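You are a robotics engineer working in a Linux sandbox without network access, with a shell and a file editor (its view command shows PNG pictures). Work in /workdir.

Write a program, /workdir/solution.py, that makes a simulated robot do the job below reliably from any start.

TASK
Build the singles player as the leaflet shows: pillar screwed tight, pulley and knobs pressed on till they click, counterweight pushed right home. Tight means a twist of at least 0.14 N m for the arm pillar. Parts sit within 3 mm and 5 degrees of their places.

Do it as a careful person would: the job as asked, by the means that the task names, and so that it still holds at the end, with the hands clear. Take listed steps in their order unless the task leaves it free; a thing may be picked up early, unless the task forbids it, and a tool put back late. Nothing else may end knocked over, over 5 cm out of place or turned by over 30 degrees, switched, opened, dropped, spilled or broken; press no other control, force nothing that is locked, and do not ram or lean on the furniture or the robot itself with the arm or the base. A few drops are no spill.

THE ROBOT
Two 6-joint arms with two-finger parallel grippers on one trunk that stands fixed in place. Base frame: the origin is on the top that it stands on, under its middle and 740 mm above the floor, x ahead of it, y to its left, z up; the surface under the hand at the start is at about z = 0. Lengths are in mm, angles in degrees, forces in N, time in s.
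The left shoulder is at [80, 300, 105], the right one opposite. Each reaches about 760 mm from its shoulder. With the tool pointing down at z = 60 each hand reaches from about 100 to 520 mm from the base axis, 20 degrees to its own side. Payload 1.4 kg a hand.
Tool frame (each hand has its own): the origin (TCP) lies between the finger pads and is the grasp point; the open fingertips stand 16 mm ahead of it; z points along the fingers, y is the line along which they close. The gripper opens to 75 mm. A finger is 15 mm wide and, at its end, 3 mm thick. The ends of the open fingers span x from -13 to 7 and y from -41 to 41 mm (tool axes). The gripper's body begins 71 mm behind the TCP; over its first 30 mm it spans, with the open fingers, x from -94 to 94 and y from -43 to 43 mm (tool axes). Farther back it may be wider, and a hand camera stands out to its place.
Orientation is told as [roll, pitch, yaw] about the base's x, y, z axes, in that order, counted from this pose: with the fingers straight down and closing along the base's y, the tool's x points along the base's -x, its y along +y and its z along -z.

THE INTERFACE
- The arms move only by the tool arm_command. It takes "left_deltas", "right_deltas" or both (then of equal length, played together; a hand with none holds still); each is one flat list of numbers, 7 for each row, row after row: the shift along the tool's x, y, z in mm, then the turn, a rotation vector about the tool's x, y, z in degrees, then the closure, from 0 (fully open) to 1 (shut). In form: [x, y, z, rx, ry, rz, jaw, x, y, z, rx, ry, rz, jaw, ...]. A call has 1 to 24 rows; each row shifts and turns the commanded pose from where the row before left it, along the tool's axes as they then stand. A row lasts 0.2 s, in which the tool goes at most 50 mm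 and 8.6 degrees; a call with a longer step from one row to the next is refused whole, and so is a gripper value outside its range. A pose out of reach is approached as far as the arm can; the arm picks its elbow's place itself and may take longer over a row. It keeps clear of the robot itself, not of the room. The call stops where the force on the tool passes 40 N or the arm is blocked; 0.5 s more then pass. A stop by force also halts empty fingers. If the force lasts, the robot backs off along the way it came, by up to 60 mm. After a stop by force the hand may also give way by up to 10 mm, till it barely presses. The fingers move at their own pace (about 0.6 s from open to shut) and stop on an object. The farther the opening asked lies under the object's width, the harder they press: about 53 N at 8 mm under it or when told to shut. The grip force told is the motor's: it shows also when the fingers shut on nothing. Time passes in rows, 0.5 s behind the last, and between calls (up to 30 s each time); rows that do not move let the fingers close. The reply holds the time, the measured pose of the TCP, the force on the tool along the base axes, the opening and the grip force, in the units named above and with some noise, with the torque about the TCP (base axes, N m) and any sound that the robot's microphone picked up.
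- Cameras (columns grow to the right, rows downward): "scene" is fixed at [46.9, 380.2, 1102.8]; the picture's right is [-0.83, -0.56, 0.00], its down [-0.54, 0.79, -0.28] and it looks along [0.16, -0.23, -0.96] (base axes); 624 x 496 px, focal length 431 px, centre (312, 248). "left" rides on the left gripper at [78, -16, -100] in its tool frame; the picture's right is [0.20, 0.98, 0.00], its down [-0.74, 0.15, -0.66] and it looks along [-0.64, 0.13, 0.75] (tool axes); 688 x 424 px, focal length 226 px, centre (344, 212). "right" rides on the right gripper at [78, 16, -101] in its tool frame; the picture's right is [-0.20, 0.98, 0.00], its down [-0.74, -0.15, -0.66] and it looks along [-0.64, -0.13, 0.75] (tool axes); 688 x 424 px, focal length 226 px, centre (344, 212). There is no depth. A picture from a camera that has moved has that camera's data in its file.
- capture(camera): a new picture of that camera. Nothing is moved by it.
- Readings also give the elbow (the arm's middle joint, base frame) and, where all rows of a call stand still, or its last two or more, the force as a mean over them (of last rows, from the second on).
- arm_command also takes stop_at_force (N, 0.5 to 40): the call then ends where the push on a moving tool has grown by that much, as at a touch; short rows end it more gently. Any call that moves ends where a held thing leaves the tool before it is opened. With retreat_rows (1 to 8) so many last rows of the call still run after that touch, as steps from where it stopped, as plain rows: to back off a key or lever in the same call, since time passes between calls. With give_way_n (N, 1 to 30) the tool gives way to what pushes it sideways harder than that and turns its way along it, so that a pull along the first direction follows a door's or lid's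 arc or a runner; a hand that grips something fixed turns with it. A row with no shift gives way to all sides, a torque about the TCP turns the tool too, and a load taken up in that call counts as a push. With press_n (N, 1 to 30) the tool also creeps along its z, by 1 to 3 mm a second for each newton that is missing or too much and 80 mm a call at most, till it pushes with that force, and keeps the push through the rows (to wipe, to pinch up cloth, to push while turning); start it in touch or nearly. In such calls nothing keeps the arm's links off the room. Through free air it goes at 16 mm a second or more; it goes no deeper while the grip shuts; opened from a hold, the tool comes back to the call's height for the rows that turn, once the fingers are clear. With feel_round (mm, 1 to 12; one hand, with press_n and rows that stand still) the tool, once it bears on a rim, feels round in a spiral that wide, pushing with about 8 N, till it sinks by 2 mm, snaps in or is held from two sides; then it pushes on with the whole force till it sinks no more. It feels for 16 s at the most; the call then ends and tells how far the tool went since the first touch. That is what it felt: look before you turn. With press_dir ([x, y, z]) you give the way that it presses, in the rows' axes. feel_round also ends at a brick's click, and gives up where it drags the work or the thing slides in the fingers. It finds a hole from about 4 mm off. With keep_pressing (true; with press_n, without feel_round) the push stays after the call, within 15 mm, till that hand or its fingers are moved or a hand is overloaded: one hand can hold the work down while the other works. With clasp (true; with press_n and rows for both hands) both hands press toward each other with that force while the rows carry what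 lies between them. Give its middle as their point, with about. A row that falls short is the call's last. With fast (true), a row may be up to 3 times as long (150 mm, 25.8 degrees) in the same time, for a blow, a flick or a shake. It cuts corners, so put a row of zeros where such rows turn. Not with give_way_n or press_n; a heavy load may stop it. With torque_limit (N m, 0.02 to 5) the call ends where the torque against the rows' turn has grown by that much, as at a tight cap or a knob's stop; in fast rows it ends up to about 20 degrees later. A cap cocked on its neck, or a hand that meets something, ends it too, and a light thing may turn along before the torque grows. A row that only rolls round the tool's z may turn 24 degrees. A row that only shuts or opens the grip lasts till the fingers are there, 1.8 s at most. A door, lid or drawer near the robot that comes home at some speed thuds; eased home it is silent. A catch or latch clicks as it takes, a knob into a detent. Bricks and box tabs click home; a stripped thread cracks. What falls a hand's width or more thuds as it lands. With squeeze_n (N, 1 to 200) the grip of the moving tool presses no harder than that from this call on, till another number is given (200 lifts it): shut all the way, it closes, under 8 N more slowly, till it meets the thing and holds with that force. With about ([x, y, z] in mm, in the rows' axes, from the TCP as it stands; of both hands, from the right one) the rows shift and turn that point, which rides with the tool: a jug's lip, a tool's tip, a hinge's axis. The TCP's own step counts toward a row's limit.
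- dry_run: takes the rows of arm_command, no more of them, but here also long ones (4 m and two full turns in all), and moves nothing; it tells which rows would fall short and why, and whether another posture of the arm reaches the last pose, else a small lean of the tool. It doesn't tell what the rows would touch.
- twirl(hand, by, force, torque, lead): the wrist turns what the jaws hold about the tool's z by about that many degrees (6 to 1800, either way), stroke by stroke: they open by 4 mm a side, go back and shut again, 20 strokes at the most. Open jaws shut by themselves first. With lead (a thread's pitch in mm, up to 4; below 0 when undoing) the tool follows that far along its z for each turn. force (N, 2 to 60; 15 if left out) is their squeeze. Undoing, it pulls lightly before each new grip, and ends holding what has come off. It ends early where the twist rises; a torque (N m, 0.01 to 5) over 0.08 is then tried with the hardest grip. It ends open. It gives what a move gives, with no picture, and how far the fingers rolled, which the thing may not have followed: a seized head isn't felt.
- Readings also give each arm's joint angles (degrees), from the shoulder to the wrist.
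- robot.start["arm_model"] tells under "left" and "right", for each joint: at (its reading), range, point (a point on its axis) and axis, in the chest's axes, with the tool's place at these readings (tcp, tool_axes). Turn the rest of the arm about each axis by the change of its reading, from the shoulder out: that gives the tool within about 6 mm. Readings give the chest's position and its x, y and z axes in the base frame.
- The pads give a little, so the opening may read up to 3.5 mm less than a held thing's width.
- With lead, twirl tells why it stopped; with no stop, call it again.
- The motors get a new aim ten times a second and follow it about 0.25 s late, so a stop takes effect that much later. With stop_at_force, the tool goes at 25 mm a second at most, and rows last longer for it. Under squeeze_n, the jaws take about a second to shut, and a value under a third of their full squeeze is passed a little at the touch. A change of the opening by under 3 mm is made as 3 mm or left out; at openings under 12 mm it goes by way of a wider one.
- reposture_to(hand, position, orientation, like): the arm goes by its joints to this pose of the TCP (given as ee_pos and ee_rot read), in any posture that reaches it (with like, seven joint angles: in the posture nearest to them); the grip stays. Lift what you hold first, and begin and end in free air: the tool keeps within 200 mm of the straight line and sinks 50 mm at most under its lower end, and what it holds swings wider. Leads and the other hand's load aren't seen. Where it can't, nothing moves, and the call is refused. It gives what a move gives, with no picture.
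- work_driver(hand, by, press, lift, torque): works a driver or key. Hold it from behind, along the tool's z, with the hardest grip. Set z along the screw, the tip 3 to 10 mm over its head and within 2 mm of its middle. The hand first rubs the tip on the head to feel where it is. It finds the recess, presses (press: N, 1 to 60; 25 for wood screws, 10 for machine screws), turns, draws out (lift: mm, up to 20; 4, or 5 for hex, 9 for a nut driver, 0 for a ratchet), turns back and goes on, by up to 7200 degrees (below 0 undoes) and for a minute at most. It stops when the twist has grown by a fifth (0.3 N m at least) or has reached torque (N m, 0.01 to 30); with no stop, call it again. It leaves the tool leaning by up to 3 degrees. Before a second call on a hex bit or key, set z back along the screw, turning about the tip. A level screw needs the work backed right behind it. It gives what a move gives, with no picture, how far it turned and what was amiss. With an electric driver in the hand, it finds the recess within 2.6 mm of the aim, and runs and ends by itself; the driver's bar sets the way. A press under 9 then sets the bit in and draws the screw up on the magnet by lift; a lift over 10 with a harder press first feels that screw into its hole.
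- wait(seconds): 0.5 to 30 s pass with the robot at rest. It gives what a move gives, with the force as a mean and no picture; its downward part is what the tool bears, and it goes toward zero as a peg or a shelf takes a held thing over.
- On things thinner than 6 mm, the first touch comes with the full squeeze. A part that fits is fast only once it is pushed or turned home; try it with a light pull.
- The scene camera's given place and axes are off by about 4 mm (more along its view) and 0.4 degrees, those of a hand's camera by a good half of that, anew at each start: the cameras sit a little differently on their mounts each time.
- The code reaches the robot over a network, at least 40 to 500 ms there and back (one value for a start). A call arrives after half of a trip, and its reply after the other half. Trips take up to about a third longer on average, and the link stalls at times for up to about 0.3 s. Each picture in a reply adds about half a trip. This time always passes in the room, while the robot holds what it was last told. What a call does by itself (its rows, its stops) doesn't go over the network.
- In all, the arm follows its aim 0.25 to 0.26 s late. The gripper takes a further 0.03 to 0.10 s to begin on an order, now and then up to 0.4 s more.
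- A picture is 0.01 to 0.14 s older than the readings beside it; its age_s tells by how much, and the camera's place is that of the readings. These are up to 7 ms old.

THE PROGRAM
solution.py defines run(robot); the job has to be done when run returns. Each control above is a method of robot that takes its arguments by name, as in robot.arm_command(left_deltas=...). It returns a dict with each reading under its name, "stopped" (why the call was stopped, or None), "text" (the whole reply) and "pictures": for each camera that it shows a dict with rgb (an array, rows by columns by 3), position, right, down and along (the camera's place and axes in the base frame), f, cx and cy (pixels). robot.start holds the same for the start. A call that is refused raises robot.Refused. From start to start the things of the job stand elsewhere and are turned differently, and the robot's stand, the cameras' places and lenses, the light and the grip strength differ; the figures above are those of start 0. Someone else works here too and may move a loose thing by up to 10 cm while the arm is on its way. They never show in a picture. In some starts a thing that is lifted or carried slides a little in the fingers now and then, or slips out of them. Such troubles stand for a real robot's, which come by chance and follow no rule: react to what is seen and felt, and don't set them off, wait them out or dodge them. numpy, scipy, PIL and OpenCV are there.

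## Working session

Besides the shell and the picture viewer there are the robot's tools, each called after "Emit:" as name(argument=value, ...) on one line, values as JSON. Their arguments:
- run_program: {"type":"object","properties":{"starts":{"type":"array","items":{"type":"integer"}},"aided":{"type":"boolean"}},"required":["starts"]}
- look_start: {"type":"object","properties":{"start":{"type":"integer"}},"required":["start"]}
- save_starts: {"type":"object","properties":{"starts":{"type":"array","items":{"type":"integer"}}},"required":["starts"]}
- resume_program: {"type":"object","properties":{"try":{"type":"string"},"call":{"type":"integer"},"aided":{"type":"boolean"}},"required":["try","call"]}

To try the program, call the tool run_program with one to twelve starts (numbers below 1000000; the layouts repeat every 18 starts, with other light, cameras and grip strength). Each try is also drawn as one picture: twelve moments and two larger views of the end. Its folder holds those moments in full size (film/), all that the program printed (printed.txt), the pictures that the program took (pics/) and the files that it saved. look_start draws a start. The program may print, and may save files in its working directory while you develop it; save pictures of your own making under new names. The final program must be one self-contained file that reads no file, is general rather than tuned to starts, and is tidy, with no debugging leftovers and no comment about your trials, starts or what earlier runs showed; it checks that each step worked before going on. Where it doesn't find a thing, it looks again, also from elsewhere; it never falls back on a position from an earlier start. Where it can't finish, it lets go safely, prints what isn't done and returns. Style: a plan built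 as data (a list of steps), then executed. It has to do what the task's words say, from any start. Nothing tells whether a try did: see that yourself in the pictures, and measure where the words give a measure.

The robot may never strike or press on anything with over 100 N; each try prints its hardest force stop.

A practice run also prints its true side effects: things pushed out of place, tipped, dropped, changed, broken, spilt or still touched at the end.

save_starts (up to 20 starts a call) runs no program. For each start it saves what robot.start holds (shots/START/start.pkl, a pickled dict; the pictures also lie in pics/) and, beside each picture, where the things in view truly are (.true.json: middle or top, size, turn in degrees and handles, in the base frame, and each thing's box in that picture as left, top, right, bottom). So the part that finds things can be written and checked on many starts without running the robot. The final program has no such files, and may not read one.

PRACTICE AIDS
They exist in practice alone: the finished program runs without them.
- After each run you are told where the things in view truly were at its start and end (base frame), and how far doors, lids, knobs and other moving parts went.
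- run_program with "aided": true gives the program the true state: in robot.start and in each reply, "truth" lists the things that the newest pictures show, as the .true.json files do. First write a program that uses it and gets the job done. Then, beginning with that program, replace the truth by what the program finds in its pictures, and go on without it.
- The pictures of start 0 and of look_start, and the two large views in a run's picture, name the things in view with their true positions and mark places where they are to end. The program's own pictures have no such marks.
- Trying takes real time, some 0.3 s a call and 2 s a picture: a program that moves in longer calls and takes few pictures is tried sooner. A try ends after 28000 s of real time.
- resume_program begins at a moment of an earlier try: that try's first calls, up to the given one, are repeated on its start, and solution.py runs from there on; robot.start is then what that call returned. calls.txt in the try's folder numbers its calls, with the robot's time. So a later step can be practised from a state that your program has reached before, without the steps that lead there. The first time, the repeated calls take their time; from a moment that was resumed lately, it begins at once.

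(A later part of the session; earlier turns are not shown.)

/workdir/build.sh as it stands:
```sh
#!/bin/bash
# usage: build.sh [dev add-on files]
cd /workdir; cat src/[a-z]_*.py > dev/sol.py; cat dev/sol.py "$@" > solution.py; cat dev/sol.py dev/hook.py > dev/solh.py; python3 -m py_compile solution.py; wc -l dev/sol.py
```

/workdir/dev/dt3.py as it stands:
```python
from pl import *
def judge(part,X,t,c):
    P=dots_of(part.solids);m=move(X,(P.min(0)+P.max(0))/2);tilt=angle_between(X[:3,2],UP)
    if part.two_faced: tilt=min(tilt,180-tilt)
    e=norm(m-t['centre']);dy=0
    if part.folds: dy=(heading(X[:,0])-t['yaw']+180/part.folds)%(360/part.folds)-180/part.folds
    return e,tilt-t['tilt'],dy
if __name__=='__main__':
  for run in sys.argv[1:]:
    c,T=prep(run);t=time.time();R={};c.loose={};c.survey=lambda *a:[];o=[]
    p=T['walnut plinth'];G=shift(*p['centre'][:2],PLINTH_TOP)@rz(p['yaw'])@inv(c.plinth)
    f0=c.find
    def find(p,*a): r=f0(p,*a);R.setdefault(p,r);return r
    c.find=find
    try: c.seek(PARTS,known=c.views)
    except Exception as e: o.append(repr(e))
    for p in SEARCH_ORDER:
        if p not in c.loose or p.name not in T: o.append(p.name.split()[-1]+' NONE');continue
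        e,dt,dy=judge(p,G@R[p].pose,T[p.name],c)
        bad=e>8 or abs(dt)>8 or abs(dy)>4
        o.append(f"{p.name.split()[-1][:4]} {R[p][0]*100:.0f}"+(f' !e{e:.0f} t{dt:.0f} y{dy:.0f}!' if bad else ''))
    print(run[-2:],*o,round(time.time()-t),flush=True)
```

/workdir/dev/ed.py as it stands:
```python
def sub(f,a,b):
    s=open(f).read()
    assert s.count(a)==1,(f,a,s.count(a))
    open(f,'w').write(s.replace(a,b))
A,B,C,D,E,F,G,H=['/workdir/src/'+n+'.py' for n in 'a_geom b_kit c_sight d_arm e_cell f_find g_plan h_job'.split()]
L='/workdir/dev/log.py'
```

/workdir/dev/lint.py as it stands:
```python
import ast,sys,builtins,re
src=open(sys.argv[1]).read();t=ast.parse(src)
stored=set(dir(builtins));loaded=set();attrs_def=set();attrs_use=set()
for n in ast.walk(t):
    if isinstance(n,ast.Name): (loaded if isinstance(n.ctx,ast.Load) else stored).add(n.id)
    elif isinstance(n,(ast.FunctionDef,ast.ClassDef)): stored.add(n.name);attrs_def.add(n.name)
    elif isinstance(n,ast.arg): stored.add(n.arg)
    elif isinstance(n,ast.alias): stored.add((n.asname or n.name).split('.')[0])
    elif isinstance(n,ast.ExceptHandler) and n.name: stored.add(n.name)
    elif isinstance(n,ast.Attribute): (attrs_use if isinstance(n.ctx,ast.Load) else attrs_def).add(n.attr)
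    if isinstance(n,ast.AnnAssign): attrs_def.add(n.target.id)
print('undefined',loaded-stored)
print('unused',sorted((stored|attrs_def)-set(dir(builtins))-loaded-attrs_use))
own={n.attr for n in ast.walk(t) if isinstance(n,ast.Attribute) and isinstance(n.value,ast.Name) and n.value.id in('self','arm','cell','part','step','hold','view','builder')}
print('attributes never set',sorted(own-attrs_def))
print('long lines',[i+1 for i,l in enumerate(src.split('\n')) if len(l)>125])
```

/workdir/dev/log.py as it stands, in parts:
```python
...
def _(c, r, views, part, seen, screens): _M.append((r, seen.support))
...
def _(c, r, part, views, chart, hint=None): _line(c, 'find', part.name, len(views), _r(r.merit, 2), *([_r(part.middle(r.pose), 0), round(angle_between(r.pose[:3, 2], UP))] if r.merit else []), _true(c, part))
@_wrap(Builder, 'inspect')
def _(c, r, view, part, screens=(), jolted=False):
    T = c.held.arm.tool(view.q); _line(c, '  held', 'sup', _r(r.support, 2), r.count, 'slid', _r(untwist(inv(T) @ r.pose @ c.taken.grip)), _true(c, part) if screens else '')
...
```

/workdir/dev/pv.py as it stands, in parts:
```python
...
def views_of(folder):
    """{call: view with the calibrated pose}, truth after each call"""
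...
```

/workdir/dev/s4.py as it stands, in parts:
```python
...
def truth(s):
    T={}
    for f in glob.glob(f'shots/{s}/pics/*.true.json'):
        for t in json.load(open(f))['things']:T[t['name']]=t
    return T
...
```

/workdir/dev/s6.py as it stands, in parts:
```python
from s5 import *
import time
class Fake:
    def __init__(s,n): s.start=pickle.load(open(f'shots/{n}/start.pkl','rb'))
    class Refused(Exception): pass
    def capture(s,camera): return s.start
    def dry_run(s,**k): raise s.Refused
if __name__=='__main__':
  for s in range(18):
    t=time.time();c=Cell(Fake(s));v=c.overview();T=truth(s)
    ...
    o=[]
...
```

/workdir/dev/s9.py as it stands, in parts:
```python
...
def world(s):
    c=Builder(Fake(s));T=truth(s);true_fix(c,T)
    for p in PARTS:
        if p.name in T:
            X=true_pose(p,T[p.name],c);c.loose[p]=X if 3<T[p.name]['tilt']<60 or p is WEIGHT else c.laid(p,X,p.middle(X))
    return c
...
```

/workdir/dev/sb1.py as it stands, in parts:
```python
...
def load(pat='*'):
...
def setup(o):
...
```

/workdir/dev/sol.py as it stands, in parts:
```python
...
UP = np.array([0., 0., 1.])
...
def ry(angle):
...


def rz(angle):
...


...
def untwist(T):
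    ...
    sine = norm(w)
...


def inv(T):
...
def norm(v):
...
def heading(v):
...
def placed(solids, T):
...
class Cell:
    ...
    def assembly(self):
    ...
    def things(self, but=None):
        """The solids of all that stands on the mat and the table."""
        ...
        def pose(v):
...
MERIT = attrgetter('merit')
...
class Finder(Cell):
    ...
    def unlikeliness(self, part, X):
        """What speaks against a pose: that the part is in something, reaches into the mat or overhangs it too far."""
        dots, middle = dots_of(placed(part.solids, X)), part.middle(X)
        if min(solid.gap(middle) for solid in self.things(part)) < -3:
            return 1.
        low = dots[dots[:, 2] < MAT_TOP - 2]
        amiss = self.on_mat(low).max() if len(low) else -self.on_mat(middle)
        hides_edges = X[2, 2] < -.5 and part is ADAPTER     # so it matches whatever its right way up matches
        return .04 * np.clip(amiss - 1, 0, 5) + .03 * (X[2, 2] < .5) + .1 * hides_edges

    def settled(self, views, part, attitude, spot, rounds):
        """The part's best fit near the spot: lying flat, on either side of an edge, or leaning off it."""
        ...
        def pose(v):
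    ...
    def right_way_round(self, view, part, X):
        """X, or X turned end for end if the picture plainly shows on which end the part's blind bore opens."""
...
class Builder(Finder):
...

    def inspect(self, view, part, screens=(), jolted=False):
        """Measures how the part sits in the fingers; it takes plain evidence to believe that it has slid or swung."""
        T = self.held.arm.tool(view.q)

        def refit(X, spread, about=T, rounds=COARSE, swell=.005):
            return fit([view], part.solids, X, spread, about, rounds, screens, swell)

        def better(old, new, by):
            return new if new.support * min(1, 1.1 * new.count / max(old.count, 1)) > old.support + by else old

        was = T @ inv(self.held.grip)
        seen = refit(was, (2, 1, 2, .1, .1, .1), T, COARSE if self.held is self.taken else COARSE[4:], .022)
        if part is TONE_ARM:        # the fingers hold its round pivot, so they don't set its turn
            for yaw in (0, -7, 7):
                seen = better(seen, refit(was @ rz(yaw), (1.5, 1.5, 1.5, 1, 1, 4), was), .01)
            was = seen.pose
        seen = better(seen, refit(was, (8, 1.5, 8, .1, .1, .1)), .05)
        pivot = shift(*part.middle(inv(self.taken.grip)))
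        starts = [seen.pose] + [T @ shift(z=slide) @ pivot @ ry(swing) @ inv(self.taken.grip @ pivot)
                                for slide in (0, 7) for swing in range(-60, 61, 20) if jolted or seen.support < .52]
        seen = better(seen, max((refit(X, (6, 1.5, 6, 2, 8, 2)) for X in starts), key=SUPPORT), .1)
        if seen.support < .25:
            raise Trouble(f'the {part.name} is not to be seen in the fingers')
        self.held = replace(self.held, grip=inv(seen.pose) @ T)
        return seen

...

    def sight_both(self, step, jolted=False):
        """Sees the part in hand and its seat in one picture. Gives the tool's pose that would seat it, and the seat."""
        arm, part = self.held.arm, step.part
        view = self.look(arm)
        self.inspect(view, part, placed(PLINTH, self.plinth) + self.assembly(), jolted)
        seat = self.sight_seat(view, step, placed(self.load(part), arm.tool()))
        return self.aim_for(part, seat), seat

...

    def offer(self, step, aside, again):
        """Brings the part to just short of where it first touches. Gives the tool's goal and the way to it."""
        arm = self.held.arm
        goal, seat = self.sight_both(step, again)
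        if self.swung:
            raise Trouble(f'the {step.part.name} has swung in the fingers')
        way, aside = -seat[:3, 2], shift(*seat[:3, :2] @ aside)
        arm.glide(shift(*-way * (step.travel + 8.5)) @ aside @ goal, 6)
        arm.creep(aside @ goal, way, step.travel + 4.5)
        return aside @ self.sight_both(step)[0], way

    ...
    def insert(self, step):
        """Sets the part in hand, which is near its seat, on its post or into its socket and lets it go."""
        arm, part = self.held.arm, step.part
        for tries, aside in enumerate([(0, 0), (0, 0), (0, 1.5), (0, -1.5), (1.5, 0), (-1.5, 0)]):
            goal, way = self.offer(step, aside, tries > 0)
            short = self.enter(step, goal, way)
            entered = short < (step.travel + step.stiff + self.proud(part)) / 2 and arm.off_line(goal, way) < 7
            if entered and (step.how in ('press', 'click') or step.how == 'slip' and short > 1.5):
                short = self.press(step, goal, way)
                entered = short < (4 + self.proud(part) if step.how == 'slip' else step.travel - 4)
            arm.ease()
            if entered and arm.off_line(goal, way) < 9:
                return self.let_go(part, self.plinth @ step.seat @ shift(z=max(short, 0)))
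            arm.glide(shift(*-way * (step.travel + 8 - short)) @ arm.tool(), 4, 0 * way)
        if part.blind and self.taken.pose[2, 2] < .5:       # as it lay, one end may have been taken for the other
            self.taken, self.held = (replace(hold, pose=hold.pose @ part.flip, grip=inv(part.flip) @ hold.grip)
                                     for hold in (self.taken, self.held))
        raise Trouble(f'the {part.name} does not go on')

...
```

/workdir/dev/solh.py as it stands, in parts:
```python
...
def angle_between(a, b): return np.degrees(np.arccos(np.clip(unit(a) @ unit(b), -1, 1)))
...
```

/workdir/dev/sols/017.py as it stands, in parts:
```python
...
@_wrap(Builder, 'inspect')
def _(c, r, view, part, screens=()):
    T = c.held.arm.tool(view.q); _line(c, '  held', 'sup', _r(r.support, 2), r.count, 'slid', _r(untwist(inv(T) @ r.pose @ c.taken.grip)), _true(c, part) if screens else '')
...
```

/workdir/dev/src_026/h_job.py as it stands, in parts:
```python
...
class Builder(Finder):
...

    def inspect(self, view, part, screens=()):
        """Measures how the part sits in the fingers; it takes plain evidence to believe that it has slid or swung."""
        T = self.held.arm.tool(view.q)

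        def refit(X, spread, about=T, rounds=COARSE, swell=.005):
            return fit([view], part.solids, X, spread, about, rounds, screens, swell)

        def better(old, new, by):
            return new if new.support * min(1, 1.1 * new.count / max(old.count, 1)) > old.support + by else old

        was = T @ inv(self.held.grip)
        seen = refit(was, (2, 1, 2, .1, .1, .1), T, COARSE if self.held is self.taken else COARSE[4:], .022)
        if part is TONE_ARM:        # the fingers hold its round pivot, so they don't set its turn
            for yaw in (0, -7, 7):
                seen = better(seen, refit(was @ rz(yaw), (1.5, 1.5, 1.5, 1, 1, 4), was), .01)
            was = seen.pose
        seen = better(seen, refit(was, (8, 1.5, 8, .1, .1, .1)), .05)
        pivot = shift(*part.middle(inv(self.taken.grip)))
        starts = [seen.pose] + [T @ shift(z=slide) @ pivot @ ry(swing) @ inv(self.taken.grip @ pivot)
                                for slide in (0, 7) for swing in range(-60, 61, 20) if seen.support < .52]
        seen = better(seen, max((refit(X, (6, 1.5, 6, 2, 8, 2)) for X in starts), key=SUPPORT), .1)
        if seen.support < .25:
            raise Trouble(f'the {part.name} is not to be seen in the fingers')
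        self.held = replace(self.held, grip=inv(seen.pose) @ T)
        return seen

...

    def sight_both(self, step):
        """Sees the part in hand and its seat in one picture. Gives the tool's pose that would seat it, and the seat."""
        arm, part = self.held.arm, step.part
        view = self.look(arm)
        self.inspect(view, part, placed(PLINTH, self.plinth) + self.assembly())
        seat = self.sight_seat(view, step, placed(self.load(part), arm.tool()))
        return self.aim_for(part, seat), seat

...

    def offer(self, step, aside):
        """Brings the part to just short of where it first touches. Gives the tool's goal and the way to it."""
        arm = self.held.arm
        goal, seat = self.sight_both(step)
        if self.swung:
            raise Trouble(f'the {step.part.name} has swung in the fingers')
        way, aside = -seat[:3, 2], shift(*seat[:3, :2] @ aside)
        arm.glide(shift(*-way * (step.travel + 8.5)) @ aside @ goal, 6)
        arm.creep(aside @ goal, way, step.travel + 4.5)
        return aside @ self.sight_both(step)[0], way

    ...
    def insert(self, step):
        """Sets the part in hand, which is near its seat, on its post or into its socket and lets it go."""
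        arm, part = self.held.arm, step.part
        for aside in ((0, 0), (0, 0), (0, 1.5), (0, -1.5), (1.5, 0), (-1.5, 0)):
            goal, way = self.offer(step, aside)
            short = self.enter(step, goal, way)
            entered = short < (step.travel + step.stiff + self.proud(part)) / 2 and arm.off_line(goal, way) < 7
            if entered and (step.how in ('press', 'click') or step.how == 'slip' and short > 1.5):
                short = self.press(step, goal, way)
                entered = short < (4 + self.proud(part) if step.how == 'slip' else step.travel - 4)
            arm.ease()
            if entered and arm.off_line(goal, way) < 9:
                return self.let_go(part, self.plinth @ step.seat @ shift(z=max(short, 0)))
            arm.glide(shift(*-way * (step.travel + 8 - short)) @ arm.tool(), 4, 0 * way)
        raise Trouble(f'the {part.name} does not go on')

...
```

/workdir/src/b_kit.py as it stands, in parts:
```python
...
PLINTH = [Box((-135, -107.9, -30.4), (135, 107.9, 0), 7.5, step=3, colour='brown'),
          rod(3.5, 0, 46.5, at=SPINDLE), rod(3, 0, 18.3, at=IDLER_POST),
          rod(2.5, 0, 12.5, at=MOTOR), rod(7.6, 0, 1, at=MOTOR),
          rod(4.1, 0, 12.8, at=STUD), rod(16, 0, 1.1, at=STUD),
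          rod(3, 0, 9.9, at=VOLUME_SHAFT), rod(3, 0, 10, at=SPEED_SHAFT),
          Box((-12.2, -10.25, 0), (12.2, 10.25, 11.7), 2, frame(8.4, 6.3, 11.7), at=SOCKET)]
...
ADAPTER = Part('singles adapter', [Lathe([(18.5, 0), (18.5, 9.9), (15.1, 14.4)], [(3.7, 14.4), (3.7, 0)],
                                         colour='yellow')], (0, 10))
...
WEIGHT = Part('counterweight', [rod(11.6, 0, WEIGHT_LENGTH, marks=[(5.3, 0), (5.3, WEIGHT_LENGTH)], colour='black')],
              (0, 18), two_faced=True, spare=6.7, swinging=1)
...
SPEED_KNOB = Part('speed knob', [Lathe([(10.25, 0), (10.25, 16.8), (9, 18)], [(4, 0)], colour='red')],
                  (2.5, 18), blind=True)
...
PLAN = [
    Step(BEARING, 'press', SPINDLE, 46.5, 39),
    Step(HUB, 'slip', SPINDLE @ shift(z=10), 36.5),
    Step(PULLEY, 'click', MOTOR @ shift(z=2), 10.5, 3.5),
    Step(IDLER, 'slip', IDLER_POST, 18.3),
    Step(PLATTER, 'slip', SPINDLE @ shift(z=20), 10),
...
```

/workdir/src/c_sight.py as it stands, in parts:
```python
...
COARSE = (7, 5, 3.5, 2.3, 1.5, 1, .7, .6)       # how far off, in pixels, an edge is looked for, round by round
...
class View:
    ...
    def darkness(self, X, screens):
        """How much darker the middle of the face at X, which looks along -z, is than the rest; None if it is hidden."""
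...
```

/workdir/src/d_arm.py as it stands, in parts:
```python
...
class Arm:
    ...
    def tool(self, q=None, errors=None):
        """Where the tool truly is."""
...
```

```bash
cd /workdir/dev; ls ds | grep sb_ | tr '\n' ' '; export OMP_NUM_THREADS=1 OPENBLAS_NUM_THREADS=1; (time python3 sb0.py 026_start112) > sb0.out 2>&1 & cd /workdir; time timeout 560 python3 dev/s9.py 0 1 2 3 4 5 6 7 8 9 10 11 12 13 14 15 16 17 2>&1 | cut -c1-330; cat dev/sb0.out
```

```text
sb_025_start100.pkl sb_025_start102.pkl sb_025_start103.pkl sb_025_start105.pkl sb_025_start106.pkl sb_025_start107.pkl sb_025_start111.pkl sb_025_start90.pkl sb_025_start91.pkl sb_025_start92.pkl sb_025_start94.pkl sb_025_start96.pkl Traceback (most recent call last):
  File "/workdir/dev/s9.py", line 16, in <module>
    try: a,b,fin=Planner(c,st).next_carry(c.loose[st.part])
                 ~~~~~~~~~~~~~~~~~~~~~~~~^^^^^^^^^^^^^^^^^^
  File "/workdir/dev/solh.py", line 1758, in next_carry
    seatings = self.seatings()
  File "/workdir/dev/solh.py", line 1672, in seatings
    if self.match(holds):
       ~~~~~~~~~~^^^^^^^
  File "/workdir/dev/solh.py", line 1662, in match
    misfits = next((holds for holds in row if not self.fits(holds[0])), None)
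  File "/workdir/dev/solh.py", line 1662, in <genexpr>
    misfits = next((holds for holds in row if not self.fits(holds[0])), None)
                                                  ~~~~~~~~~^^^^^^^^^^
  File "/workdir/dev/solh.py", line 1611, in fits
    self.cell.park(self.cell.other(arm))
    ~~~~~~~~~~~~~~^^^^^^^^^^^^^^^^^^^^^^
  File "/workdir/dev/solh.py", line 1100, in park
    self.travel(arm, PARKED)
    ~~~~~~~~~~~^^^^^^^^^^^^^
  File "/workdir/dev/solh.py", line 1095, in travel
    if not arm.drive(joint_path(arm, self.route(arm, goal, load, margin), 36, 7)):
           ~~~~~~~~~^^^^^^^^^^^^^^^^^^^^^^^^^^^^^^^^^^^^^^^^^^^^^^^^^^^^^^^^^^^^^
  File "/workdir/dev/solh.py", line 823, in drive
    done = self.send(aims, **options)
  File "/workdir/dev/solh.py", line 788, in send
    self.take(self.robot.arm_command(**{self.name + '_deltas': np.ravel(rows[i:i + 24]).tolist()}, **options))
              ^^^^^^^^^^^^^^^^^^^^^^
AttributeError: 'Fake' object has no attribute 'arm_command'
real	0m3.853s
user	0m3.787s
sys	0m0.028s
```

```bash
cd /workdir; sed -i 's/c=Builder(Fake(s));T=truth(s);true_fix(c,T)/c=Builder(Fake(s));c.park=lambda arm:None;T=truth(s);true_fix(c,T)/' dev/s9.py; export OMP_NUM_THREADS=1 OPENBLAS_NUM_THREADS=1; time timeout 570 python3 dev/s9.py 0 1 2 3 4 5 6 7 8 9 10 11 12 13 14 15 16 17 2>&1 | cut -c1-330; cat dev/sb0.out
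```

```text
0 beari:L-23/7 hub:L-7/-7 pulle:L-38/-38 wheel:L-15/-15 platt:L-15/-15 adapt:L-15/-15 pilla:R-45/45+l-7x11 rest:R-15/-15 arm:L-23/-23 count:R-23/-22+l-20 knob:R-15/-15 knob:L-38/-38 4
1 beari:L-7/-7 hub:L-7/-7 pulle:L-7/-7 wheel:L-7/-7 platt:L-15/-15 adapt:L-15/-15 pilla:R-30/-30@157,-15>L-45/45+l0x11 rest:L-45/-45 arm:L-15/-15 count:L-15/-15+l-10 knob:L-23/-23 knob:R-23/-23 8
2 beari:R-15/-15 hub:R-7/-7 pulle:R-15/-15 wheel:R-7/-7 platt:R-23/-23 adapt:R0/0 pilla:R0/0@219,-585>R-45/45+r0x11 rest:R-15/-15 arm:R-15/-15 count:R-15/-15+r0 knob:R-7/-7 knob:R-7/-7 9
3 beari:L25/37@220,570>L-15/-15 hub:L-7/-7 pulle:L0/-15@160,608>L-38/52 wheel:R-23/-23 platt:L-15/-15 adapt:L-15/-15 pilla:R-30/44@100,0>L-7/-7+l0x11 rest:R-23/-23 arm:L-23/-23 count:R0/0@199,0>R-15/-15+l-10 knob:R-30/-30 knob:R-7/-7@190,0>L-7/-7 11
4 beari:L-7/-7 hub:L-7/-7 pulle:L-7/-7 wheel:L-25/-7 platt:L-15/-15 adapt:L-15/-15 pilla:R-45/45+l-15x11 rest:R-15/-15 arm:L-23/-23 count:R-23/-19+l-30 knob:R-15/-15 knob:R-38/-38 3
5 beari:L-15/-15 hub:R-15/-15 pulle:L-7/-7 wheel:R-15/-15 platt:L-15/-15 adapt:R-15/-15 pilla:R-30/-30@344,-466>R38/-53+r0x11 rest:R-15/-15 arm:R-15/-15 count:R-15/-15+r10 knob:R-7/-7 knob:R-15/-15 7
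6 beari:L-15/-15 hub:L-15/-15 pulle:L-7/-7 wheel:L-7/-7 platt:L-15/-15 adapt:R-4/22 pilla:R-30/44@160,-60>L-15/-15+l-7x11 rest:R-30/-30 arm:R-38/-38 count:R-23/-19+l-20 knob:R-15/-15 knob:R-7/-7 5
7 beari:R-15/-15 hub:L-15/-15 pulle:L-15/-15 wheel:L-16/7 platt:L-15/-15 adapt:R-30/-15 pilla:R-15/-15@347,-467>R38/-53+r0x11 rest:R-15/-15 arm:R-15/-15 count:R-15/-15+r-10 knob:R-7/-7 knob:R-15/-15 7
8 beari:R-15/-15 hub:R-7/-7 pulle:R-15/-15 wheel:R-7/-7 platt:R-38/-38 adapt:R-7/-7 pilla:R-29/44@340,-450>R-7/-7+r0x11 rest:R-23/-23 arm:R-15/-15 count:R7/7+r-10 knob:R-15/-15 knob:R-7/-7 5
9 beari:L-15/-15 hub:L-15/-15 pulle:L-23/-23 wheel:L-7/-7 platt:L-15/-15 adapt:L-22/-7 pilla:R-38/52+r-7x11 rest:R-15/-15 arm:R7/7 count:R-23/-23+r-20 knob:R-7/-7 knob:R-23/-23 4
10 beari:L-7/-7 hub:L-7/-7 pulle: wheel:L-23/-7 platt:L-15/-15 adapt:L-15/-15 pilla:R-38/52+l0x11 rest:R-30/-30 arm:L-30/-30 count:R0/0@229,0>R-15/-15+l-10 knob:L-30/-30 knob:L-38/-38 5
11 beari:R-7/-7 hub:R-15/-15 pulle:R-15/-15 wheel:R-7/-7 platt:R-30/-30 adapt:R-15/-15 pilla:R-15/-15@284,-524>R-38/52+r0x11 rest:R-23/-23 arm:R-23/-23 count:R-8/-8+r-10 knob:R-7/-7 knob:R-15/-15 9
12 beari:L-7/-7 hub:L-7/-7 pulle:L-7/-7 wheel:L-7/-7 platt:L-15/-15 adapt:L-7/-7 pilla:L-29/52@250,-30>L-15/-15+l-7x11 rest:R-15/-15 arm:L-30/-30 count:R-23/-22+l-20 knob:R-15/-15 knob:R-45/-45 6
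13 beari:L-7/-7 hub:L-7/-7 pulle:L-7/-7 wheel:L-7/-7 platt:L-15/-15 adapt:L-7/-7 pilla:R-38/36@160,0>L-15/-15+l0x11 rest:R-15/-15@220,0>L-15/-15 arm:L-15/-15 count:L-15/-15+l-10 knob:L-15/-15 knob:R-23/-23 4
14 beari:L-17/7 hub: pulle:L-15/-15 wheel:L-15/-15 platt:L-15/-15 adapt:L-15/-15 pilla:L-38/52+l0x11 rest:L-45/-45 arm:L-15/-15 count:L-15/-15+l-10 knob:L-15/-15 knob:L-23/-23 4
15 beari:L-7/-7 hub:L-7/-7 pulle:L-7/-7 wheel:L-15/-15 platt:L-15/-15 adapt:L-7/-7 pilla:R-8/-8@156,-14>L-45/45+l-7x11 rest:R-53/-53 arm:L-23/-23 count:L-23/-22+l-20 knob:R-23/-23 knob:R-15/-15 9
16 beari:L-7/-7 hub:L-15/-7 pulle:L-7/-7 wheel:L-7/-7 platt:L-15/-15 adapt:L-15/-15 pilla:L-38/52+l0x11 rest:R-30/-30 arm:L-15/-15 count:L-15/-15+l-10 knob:L-23/-23 knob:L-30/-30 3
17 beari:L-7/-7 hub:L-7/-7 pulle:L-7/-7 wheel:L0/0 platt:L-7/-7 adapt:L-15/-15 pilla:R-45/45+l0x11 rest:R-15/-15 arm:R-15/-15 count:R-23/-23+l-20 knob:R-15/-15 knob:R-30/-30 4
026_start112 59 1136 1136

real	1m44.840s
user	1m43.518s
sys	0m0.500s
real	1m48.369s
user	1m47.158s
sys	0m0.124s
```

```bash
cd /workdir/dev; cat > sb6.py <<'E'
from sb1 import *
n=0
for o in load(sys.argv[1]):
    if not o['both']: continue
    c,v,st=setup(o);part=st.part;n+=1
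    r=c.inspect(v,part,placed(PLINTH,c.plinth)+c.assembly(),True)
    T=v.arm.tool();d=untwist(inv(c.held.grip)@o['after']);tt=o['truth'][part.name]['tilt']
    if norm(d[3:])>3 or norm(d[:3])>2.5 or part is not WEIGHT and 8<tt<160: print(o['run'][9:],o['n'],o['part'],round(o['sup'],2),'->',round(r.support,2),d.round(1),'tilt',round(angle_between(r.pose[:3,2],UP)),'true',tt,flush=True)
print(n)
E
export OMP_NUM_THREADS=1 OPENBLAS_NUM_THREADS=1; (timeout 560 python3 sb6.py '025_start9*' > o1.txt 2>&1 &  timeout 560 python3 sb6.py '02?_start1*' > o2.txt 2>&1; wait); cat o1.txt o2.txt
```

```text
156
102 713 speed knob 0.47 -> 0.76 [-10.8  -1.1  -1.5   0.4  59.7  -0.8] tilt 57 true 57
102 723 speed knob 0.46 -> 0.46 [0. 0. 0. 0. 0. 0.] tilt 0 true 60
112 915 speed knob 0.65 -> 0.84 [-7.7  0.2  4.8  0.5 46.1 -0.1] tilt 45 true 47
112 921 speed knob 0.64 -> 0.82 [-6.8  0.3  6.3  0.2 47.3 -0. ] tilt 48 true 49
112 933 speed knob 0.6 -> 0.83 [-6.7  0.   8.3  0.1 49.3  0.1] tilt 49 true 49
112 942 speed knob 0.63 -> 0.83 [-6.3 -0.1  9.3  0.  48.5  0.4] tilt 48 true 49
112 1050 speed knob 0.67 -> 0.77 [ 1.5 -0.8 -4.6 -0.2 -2.6  0.4] tilt 4 true 168
220
```

```bash
cd /workdir/dev; python3 - <<'E'
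from ed import *
sub(H,'def inspect(self, view, part, screens=(), jolted=False):','def inspect(self, view, part, screens=()):')
sub(H," if jolted or seen.support < .52]\n        seen = better(seen, max(","]\n        seen = better(seen, max(")
sub(H,"def sight_both(self, step, jolted=False):","def sight_both(self, step):")
sub(H,"self.assembly(), jolted)","self.assembly())")
sub(H,"def offer(self, step, aside, again):","def offer(self, step, aside):")
sub(H,"goal, seat = self.sight_both(step, again)\n","goal, seat = self.sight_both(step)\n")
sub(H,"""        for tries, aside in enumerate([(0, 0), (0, 0), (0, 1.5), (0, -1.5), (1.5, 0), (-1.5, 0)]):
            goal, way = self.offer(step, aside, tries > 0)""","""        for aside in ((0, 0), (0, 0), (0, 1.5), (0, -1.5), (1.5, 0), (-1.5, 0)):
            goal, way = self.offer(step, aside)""")
sub(L,"def _(c, r, view, part, screens=(), jolted=False):","def _(c, r, view, part, screens=()):")
sub(F,"""        hides_edges = X[2, 2] < -.5 and part is ADAPTER     # so it matches whatever its right way up matches
        return .04 * np.clip(amiss - 1, 0, 5) + .03 * (X[2, 2] < .5) + .1 * hides_edges""",
"""        plainer = X[2, 2] < -.5 and part is ADAPTER     # upside down it has fewer edges to show, so it fits too easily
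        return .04 * np.clip(amiss - 1, 0, 5) + .03 * (X[2, 2] < .5) + .1 * plainer""")
s=open('sb6.py').read().replace("if not o['both']: continue","if o['both']: continue").replace("placed(PLINTH,c.plinth)+c.assembly(),True","()").replace("print(n)","print(n,__import__('time').process_time())").replace(" or part is not WEIGHT and 8<tt<160","")
open('sb6.py','w').write(s)
E
cd ..; ./build.sh dev/hook.py dev/log.py; cd dev; export OMP_NUM_THREADS=1 OPENBLAS_NUM_THREADS=1; (timeout 560 python3 sb6.py '025_start9*' > o1.txt 2>&1 &  timeout 560 python3 sb6.py '02?_start1*' > o2.txt 2>&1; wait); cat o1.txt o2.txt; cat pl.py
```

```text
2258 dev/sol.py
72 23.318118228
123 38.027329117
from pv import *
import pickle,glob,time
pal=np.array([(120,170,200),(200,130,80),(40,70,120),(255,255,255),(150,150,150),(0,0,0),(0,0,255),(0,128,255),(0,255,255),(190,230,240)],np.uint8)
def prep(run):
    d=pickle.load(open(f'/workdir/dev/prep/{run}.pkl','rb'))
    class F: start=pickle.load(open('/workdir/shots/0/start.pkl','rb'));Refused=Exception
    c=Builder(F);c.plinth,c.mat,c.leaflet=d['plinth'],d['mat'],d['leaflet']
    for a,(e,m) in zip(c.arms,d['arms']): a.errors,a.mount=e,m
    for r in d['views']:
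        arm=c.arms[r['arm']=='right']
        v=View(dict(rgb=r['rgb'],position=[0,0,0],right=[1,0,0],down=[0,1,0],along=[0,0,1],f=r['f'],cx=r['centre'][0]+.5,cy=r['centre'][1]+.5));v.T=arm.frames(r['q'])[-1]@arm.rated_mount;v.names=arm.camera.colour_names(v)
        hand,links=c.other(arm).body(PARKED);v.beside=[]
        for s,at in zip(hand+links,r['beside']): s=copy.copy(s);s.at=at;s.centre=move(at,s.middle);v.beside.append(s)
        v.arm,v.q,v.width=arm,r['q'],r['width'];arm.aim_view(v);c.views.append(v)
    return c,d['truth']
if __name__=='__main__':
    c,T=prep(sys.argv[1]);ims=[]
    for k in map(int,sys.argv[2:]):
        v=c.views[k];ims+=[v.rgb[...,::-1],pal[v.names]]
    print([v.arm.name[0] for v in c.views],[a.camera.mat_tone(0,0) for a in c.arms])
    sheet(ims,2)
```

```bash
cd /workdir/dev; ls prep | wc -l; export OMP_NUM_THREADS=1 OPENBLAS_NUM_THREADS=1; A=$(ls prep | sed 's/.pkl//' | tail -16 | head -8); B=$(ls prep | sed 's/.pkl//' | tail -8); (timeout 560 python3 dt3.py $A > o1.txt 2>&1 & timeout 560 python3 dt3.py $B > o2.txt 2>&1; wait); cat o1.txt o2.txt | cut -c1-200; cat > t1.py <<'E'
from pv import *
c,get,out,d=views_of('026_start112');c.built=PLAN[:11];c.loose={}
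c.__class__=Builder
V=[get(n) for n in (971,976,979,982,988,997,1000)]
P=np.array(V[0].truth['speed knob']['centre'],float)
for v in V:
    best=max((c.settled([v],SPEED_KNOB,rz(y)@ry(90),P,COARSE) for y in (154,154+90,154+180,154+270)),key=MERIT);X=best.pose
    print(round(best.merit,2),round(heading(X[:,2])),[v.darkness(Y,c.things()) for Y in (X,X@SPEED_KNOB.flip)],round(heading(c.right_way_round(v,SPEED_KNOB,X)[:,2])))
E
python3 t1.py
```

```text
18
29 plat 89 arm 82 hub 84 adap 83 whee 81 bear 89 knob 89 knob 89 pull 88 rest 73 coun 73 pill 85 19
30 plat 75 arm 76 hub 69 adap 83 whee 84 bear 77 knob 85 knob 91 pull 82 rest 76 !e0 t0 y20! coun 78 pill 70 42
31 plat 84 arm 85 hub 84 adap 87 whee 89 bear 89 knob 89 knob 91 pull 88 rest 84 !e3 t0 y10! coun 81 pill 73 15
32 plat 82 arm 80 hub 78 adap 86 whee 84 bear 78 knob 82 knob 84 pull 87 rest 82 coun 69 pill 77 7
33 plat 77 arm 74 hub 70 adap 82 whee 87 bear 80 knob 84 knob 88 pull 80 rest 83 coun 77 pill 77 54
34 plat 80 arm 73 hub NONE adap 86 whee 86 bear 85 knob 86 knob 92 pull 83 rest 75 coun 70 pill 80 73
35 plat 86 arm 82 hub 78 adap 89 whee 92 bear 79 knob 83 knob 92 pull 80 rest 84 coun 74 pill 76 18
36 plat 83 arm 84 hub 72 adap 91 whee 90 bear 79 knob 90 knob 90 pull 86 rest 87 coun 73 pill 79 9
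37 plat 88 arm 84 hub 85 adap 89 whee 90 bear 81 knob 89 knob 89 pull 84 rest 85 coun 78 pill 84 10
38 plat 83 arm 76 hub 69 adap 81 whee 88 bear 84 knob 89 knob 84 pull 82 rest 72 coun 71 pill 69 41
40 plat 79 arm 85 hub 77 adap 85 whee 84 bear 83 knob 91 knob 92 pull 80 rest 88 coun 81 pill 74 16
41 plat 86 arm 86 hub 83 adap 88 whee 91 bear 91 knob 89 knob 91 pull 82 rest 80 coun 82 pill 81 8
42 plat 84 arm 88 hub 82 adap 88 whee 90 bear 86 knob 88 knob 92 pull 88 rest 89 coun 86 pill 75 17
43 plat 79 arm 82 hub 75 adap 85 whee 87 bear 86 knob 90 knob 90 pull 83 rest 86 coun 82 pill 74 16
44 plat 80 arm 74 hub 73 adap 81 whee 83 bear 88 knob 74 knob 84 pull 88 rest 76 !e1 t0 y-7! coun 73 pill 61 35
45 plat 89 arm 87 hub 83 adap 84 whee 92 bear 88 knob 88 knob 91 pull 87 rest 72 coun 79 pill 86 31
0.75 -27 [None, None] -27
0.87 66 [None, None] 66
0.84 67 [None, None] 67
0.8 66 [np.float64(0.49027237354085607), None] 66
0.83 -113 [None, None] -113
0.83 66 [None, None] 66
0.86 66 [None, None] 66
```

```bash
cd /workdir; python3 dev/lint.py dev/sol.py; rm -rf dev/src_027; cp -r src dev/src_027
```

```text
undefined set()
unused ['_']
attributes never set ['LEVELS', 'PITCH']
long lines []
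```

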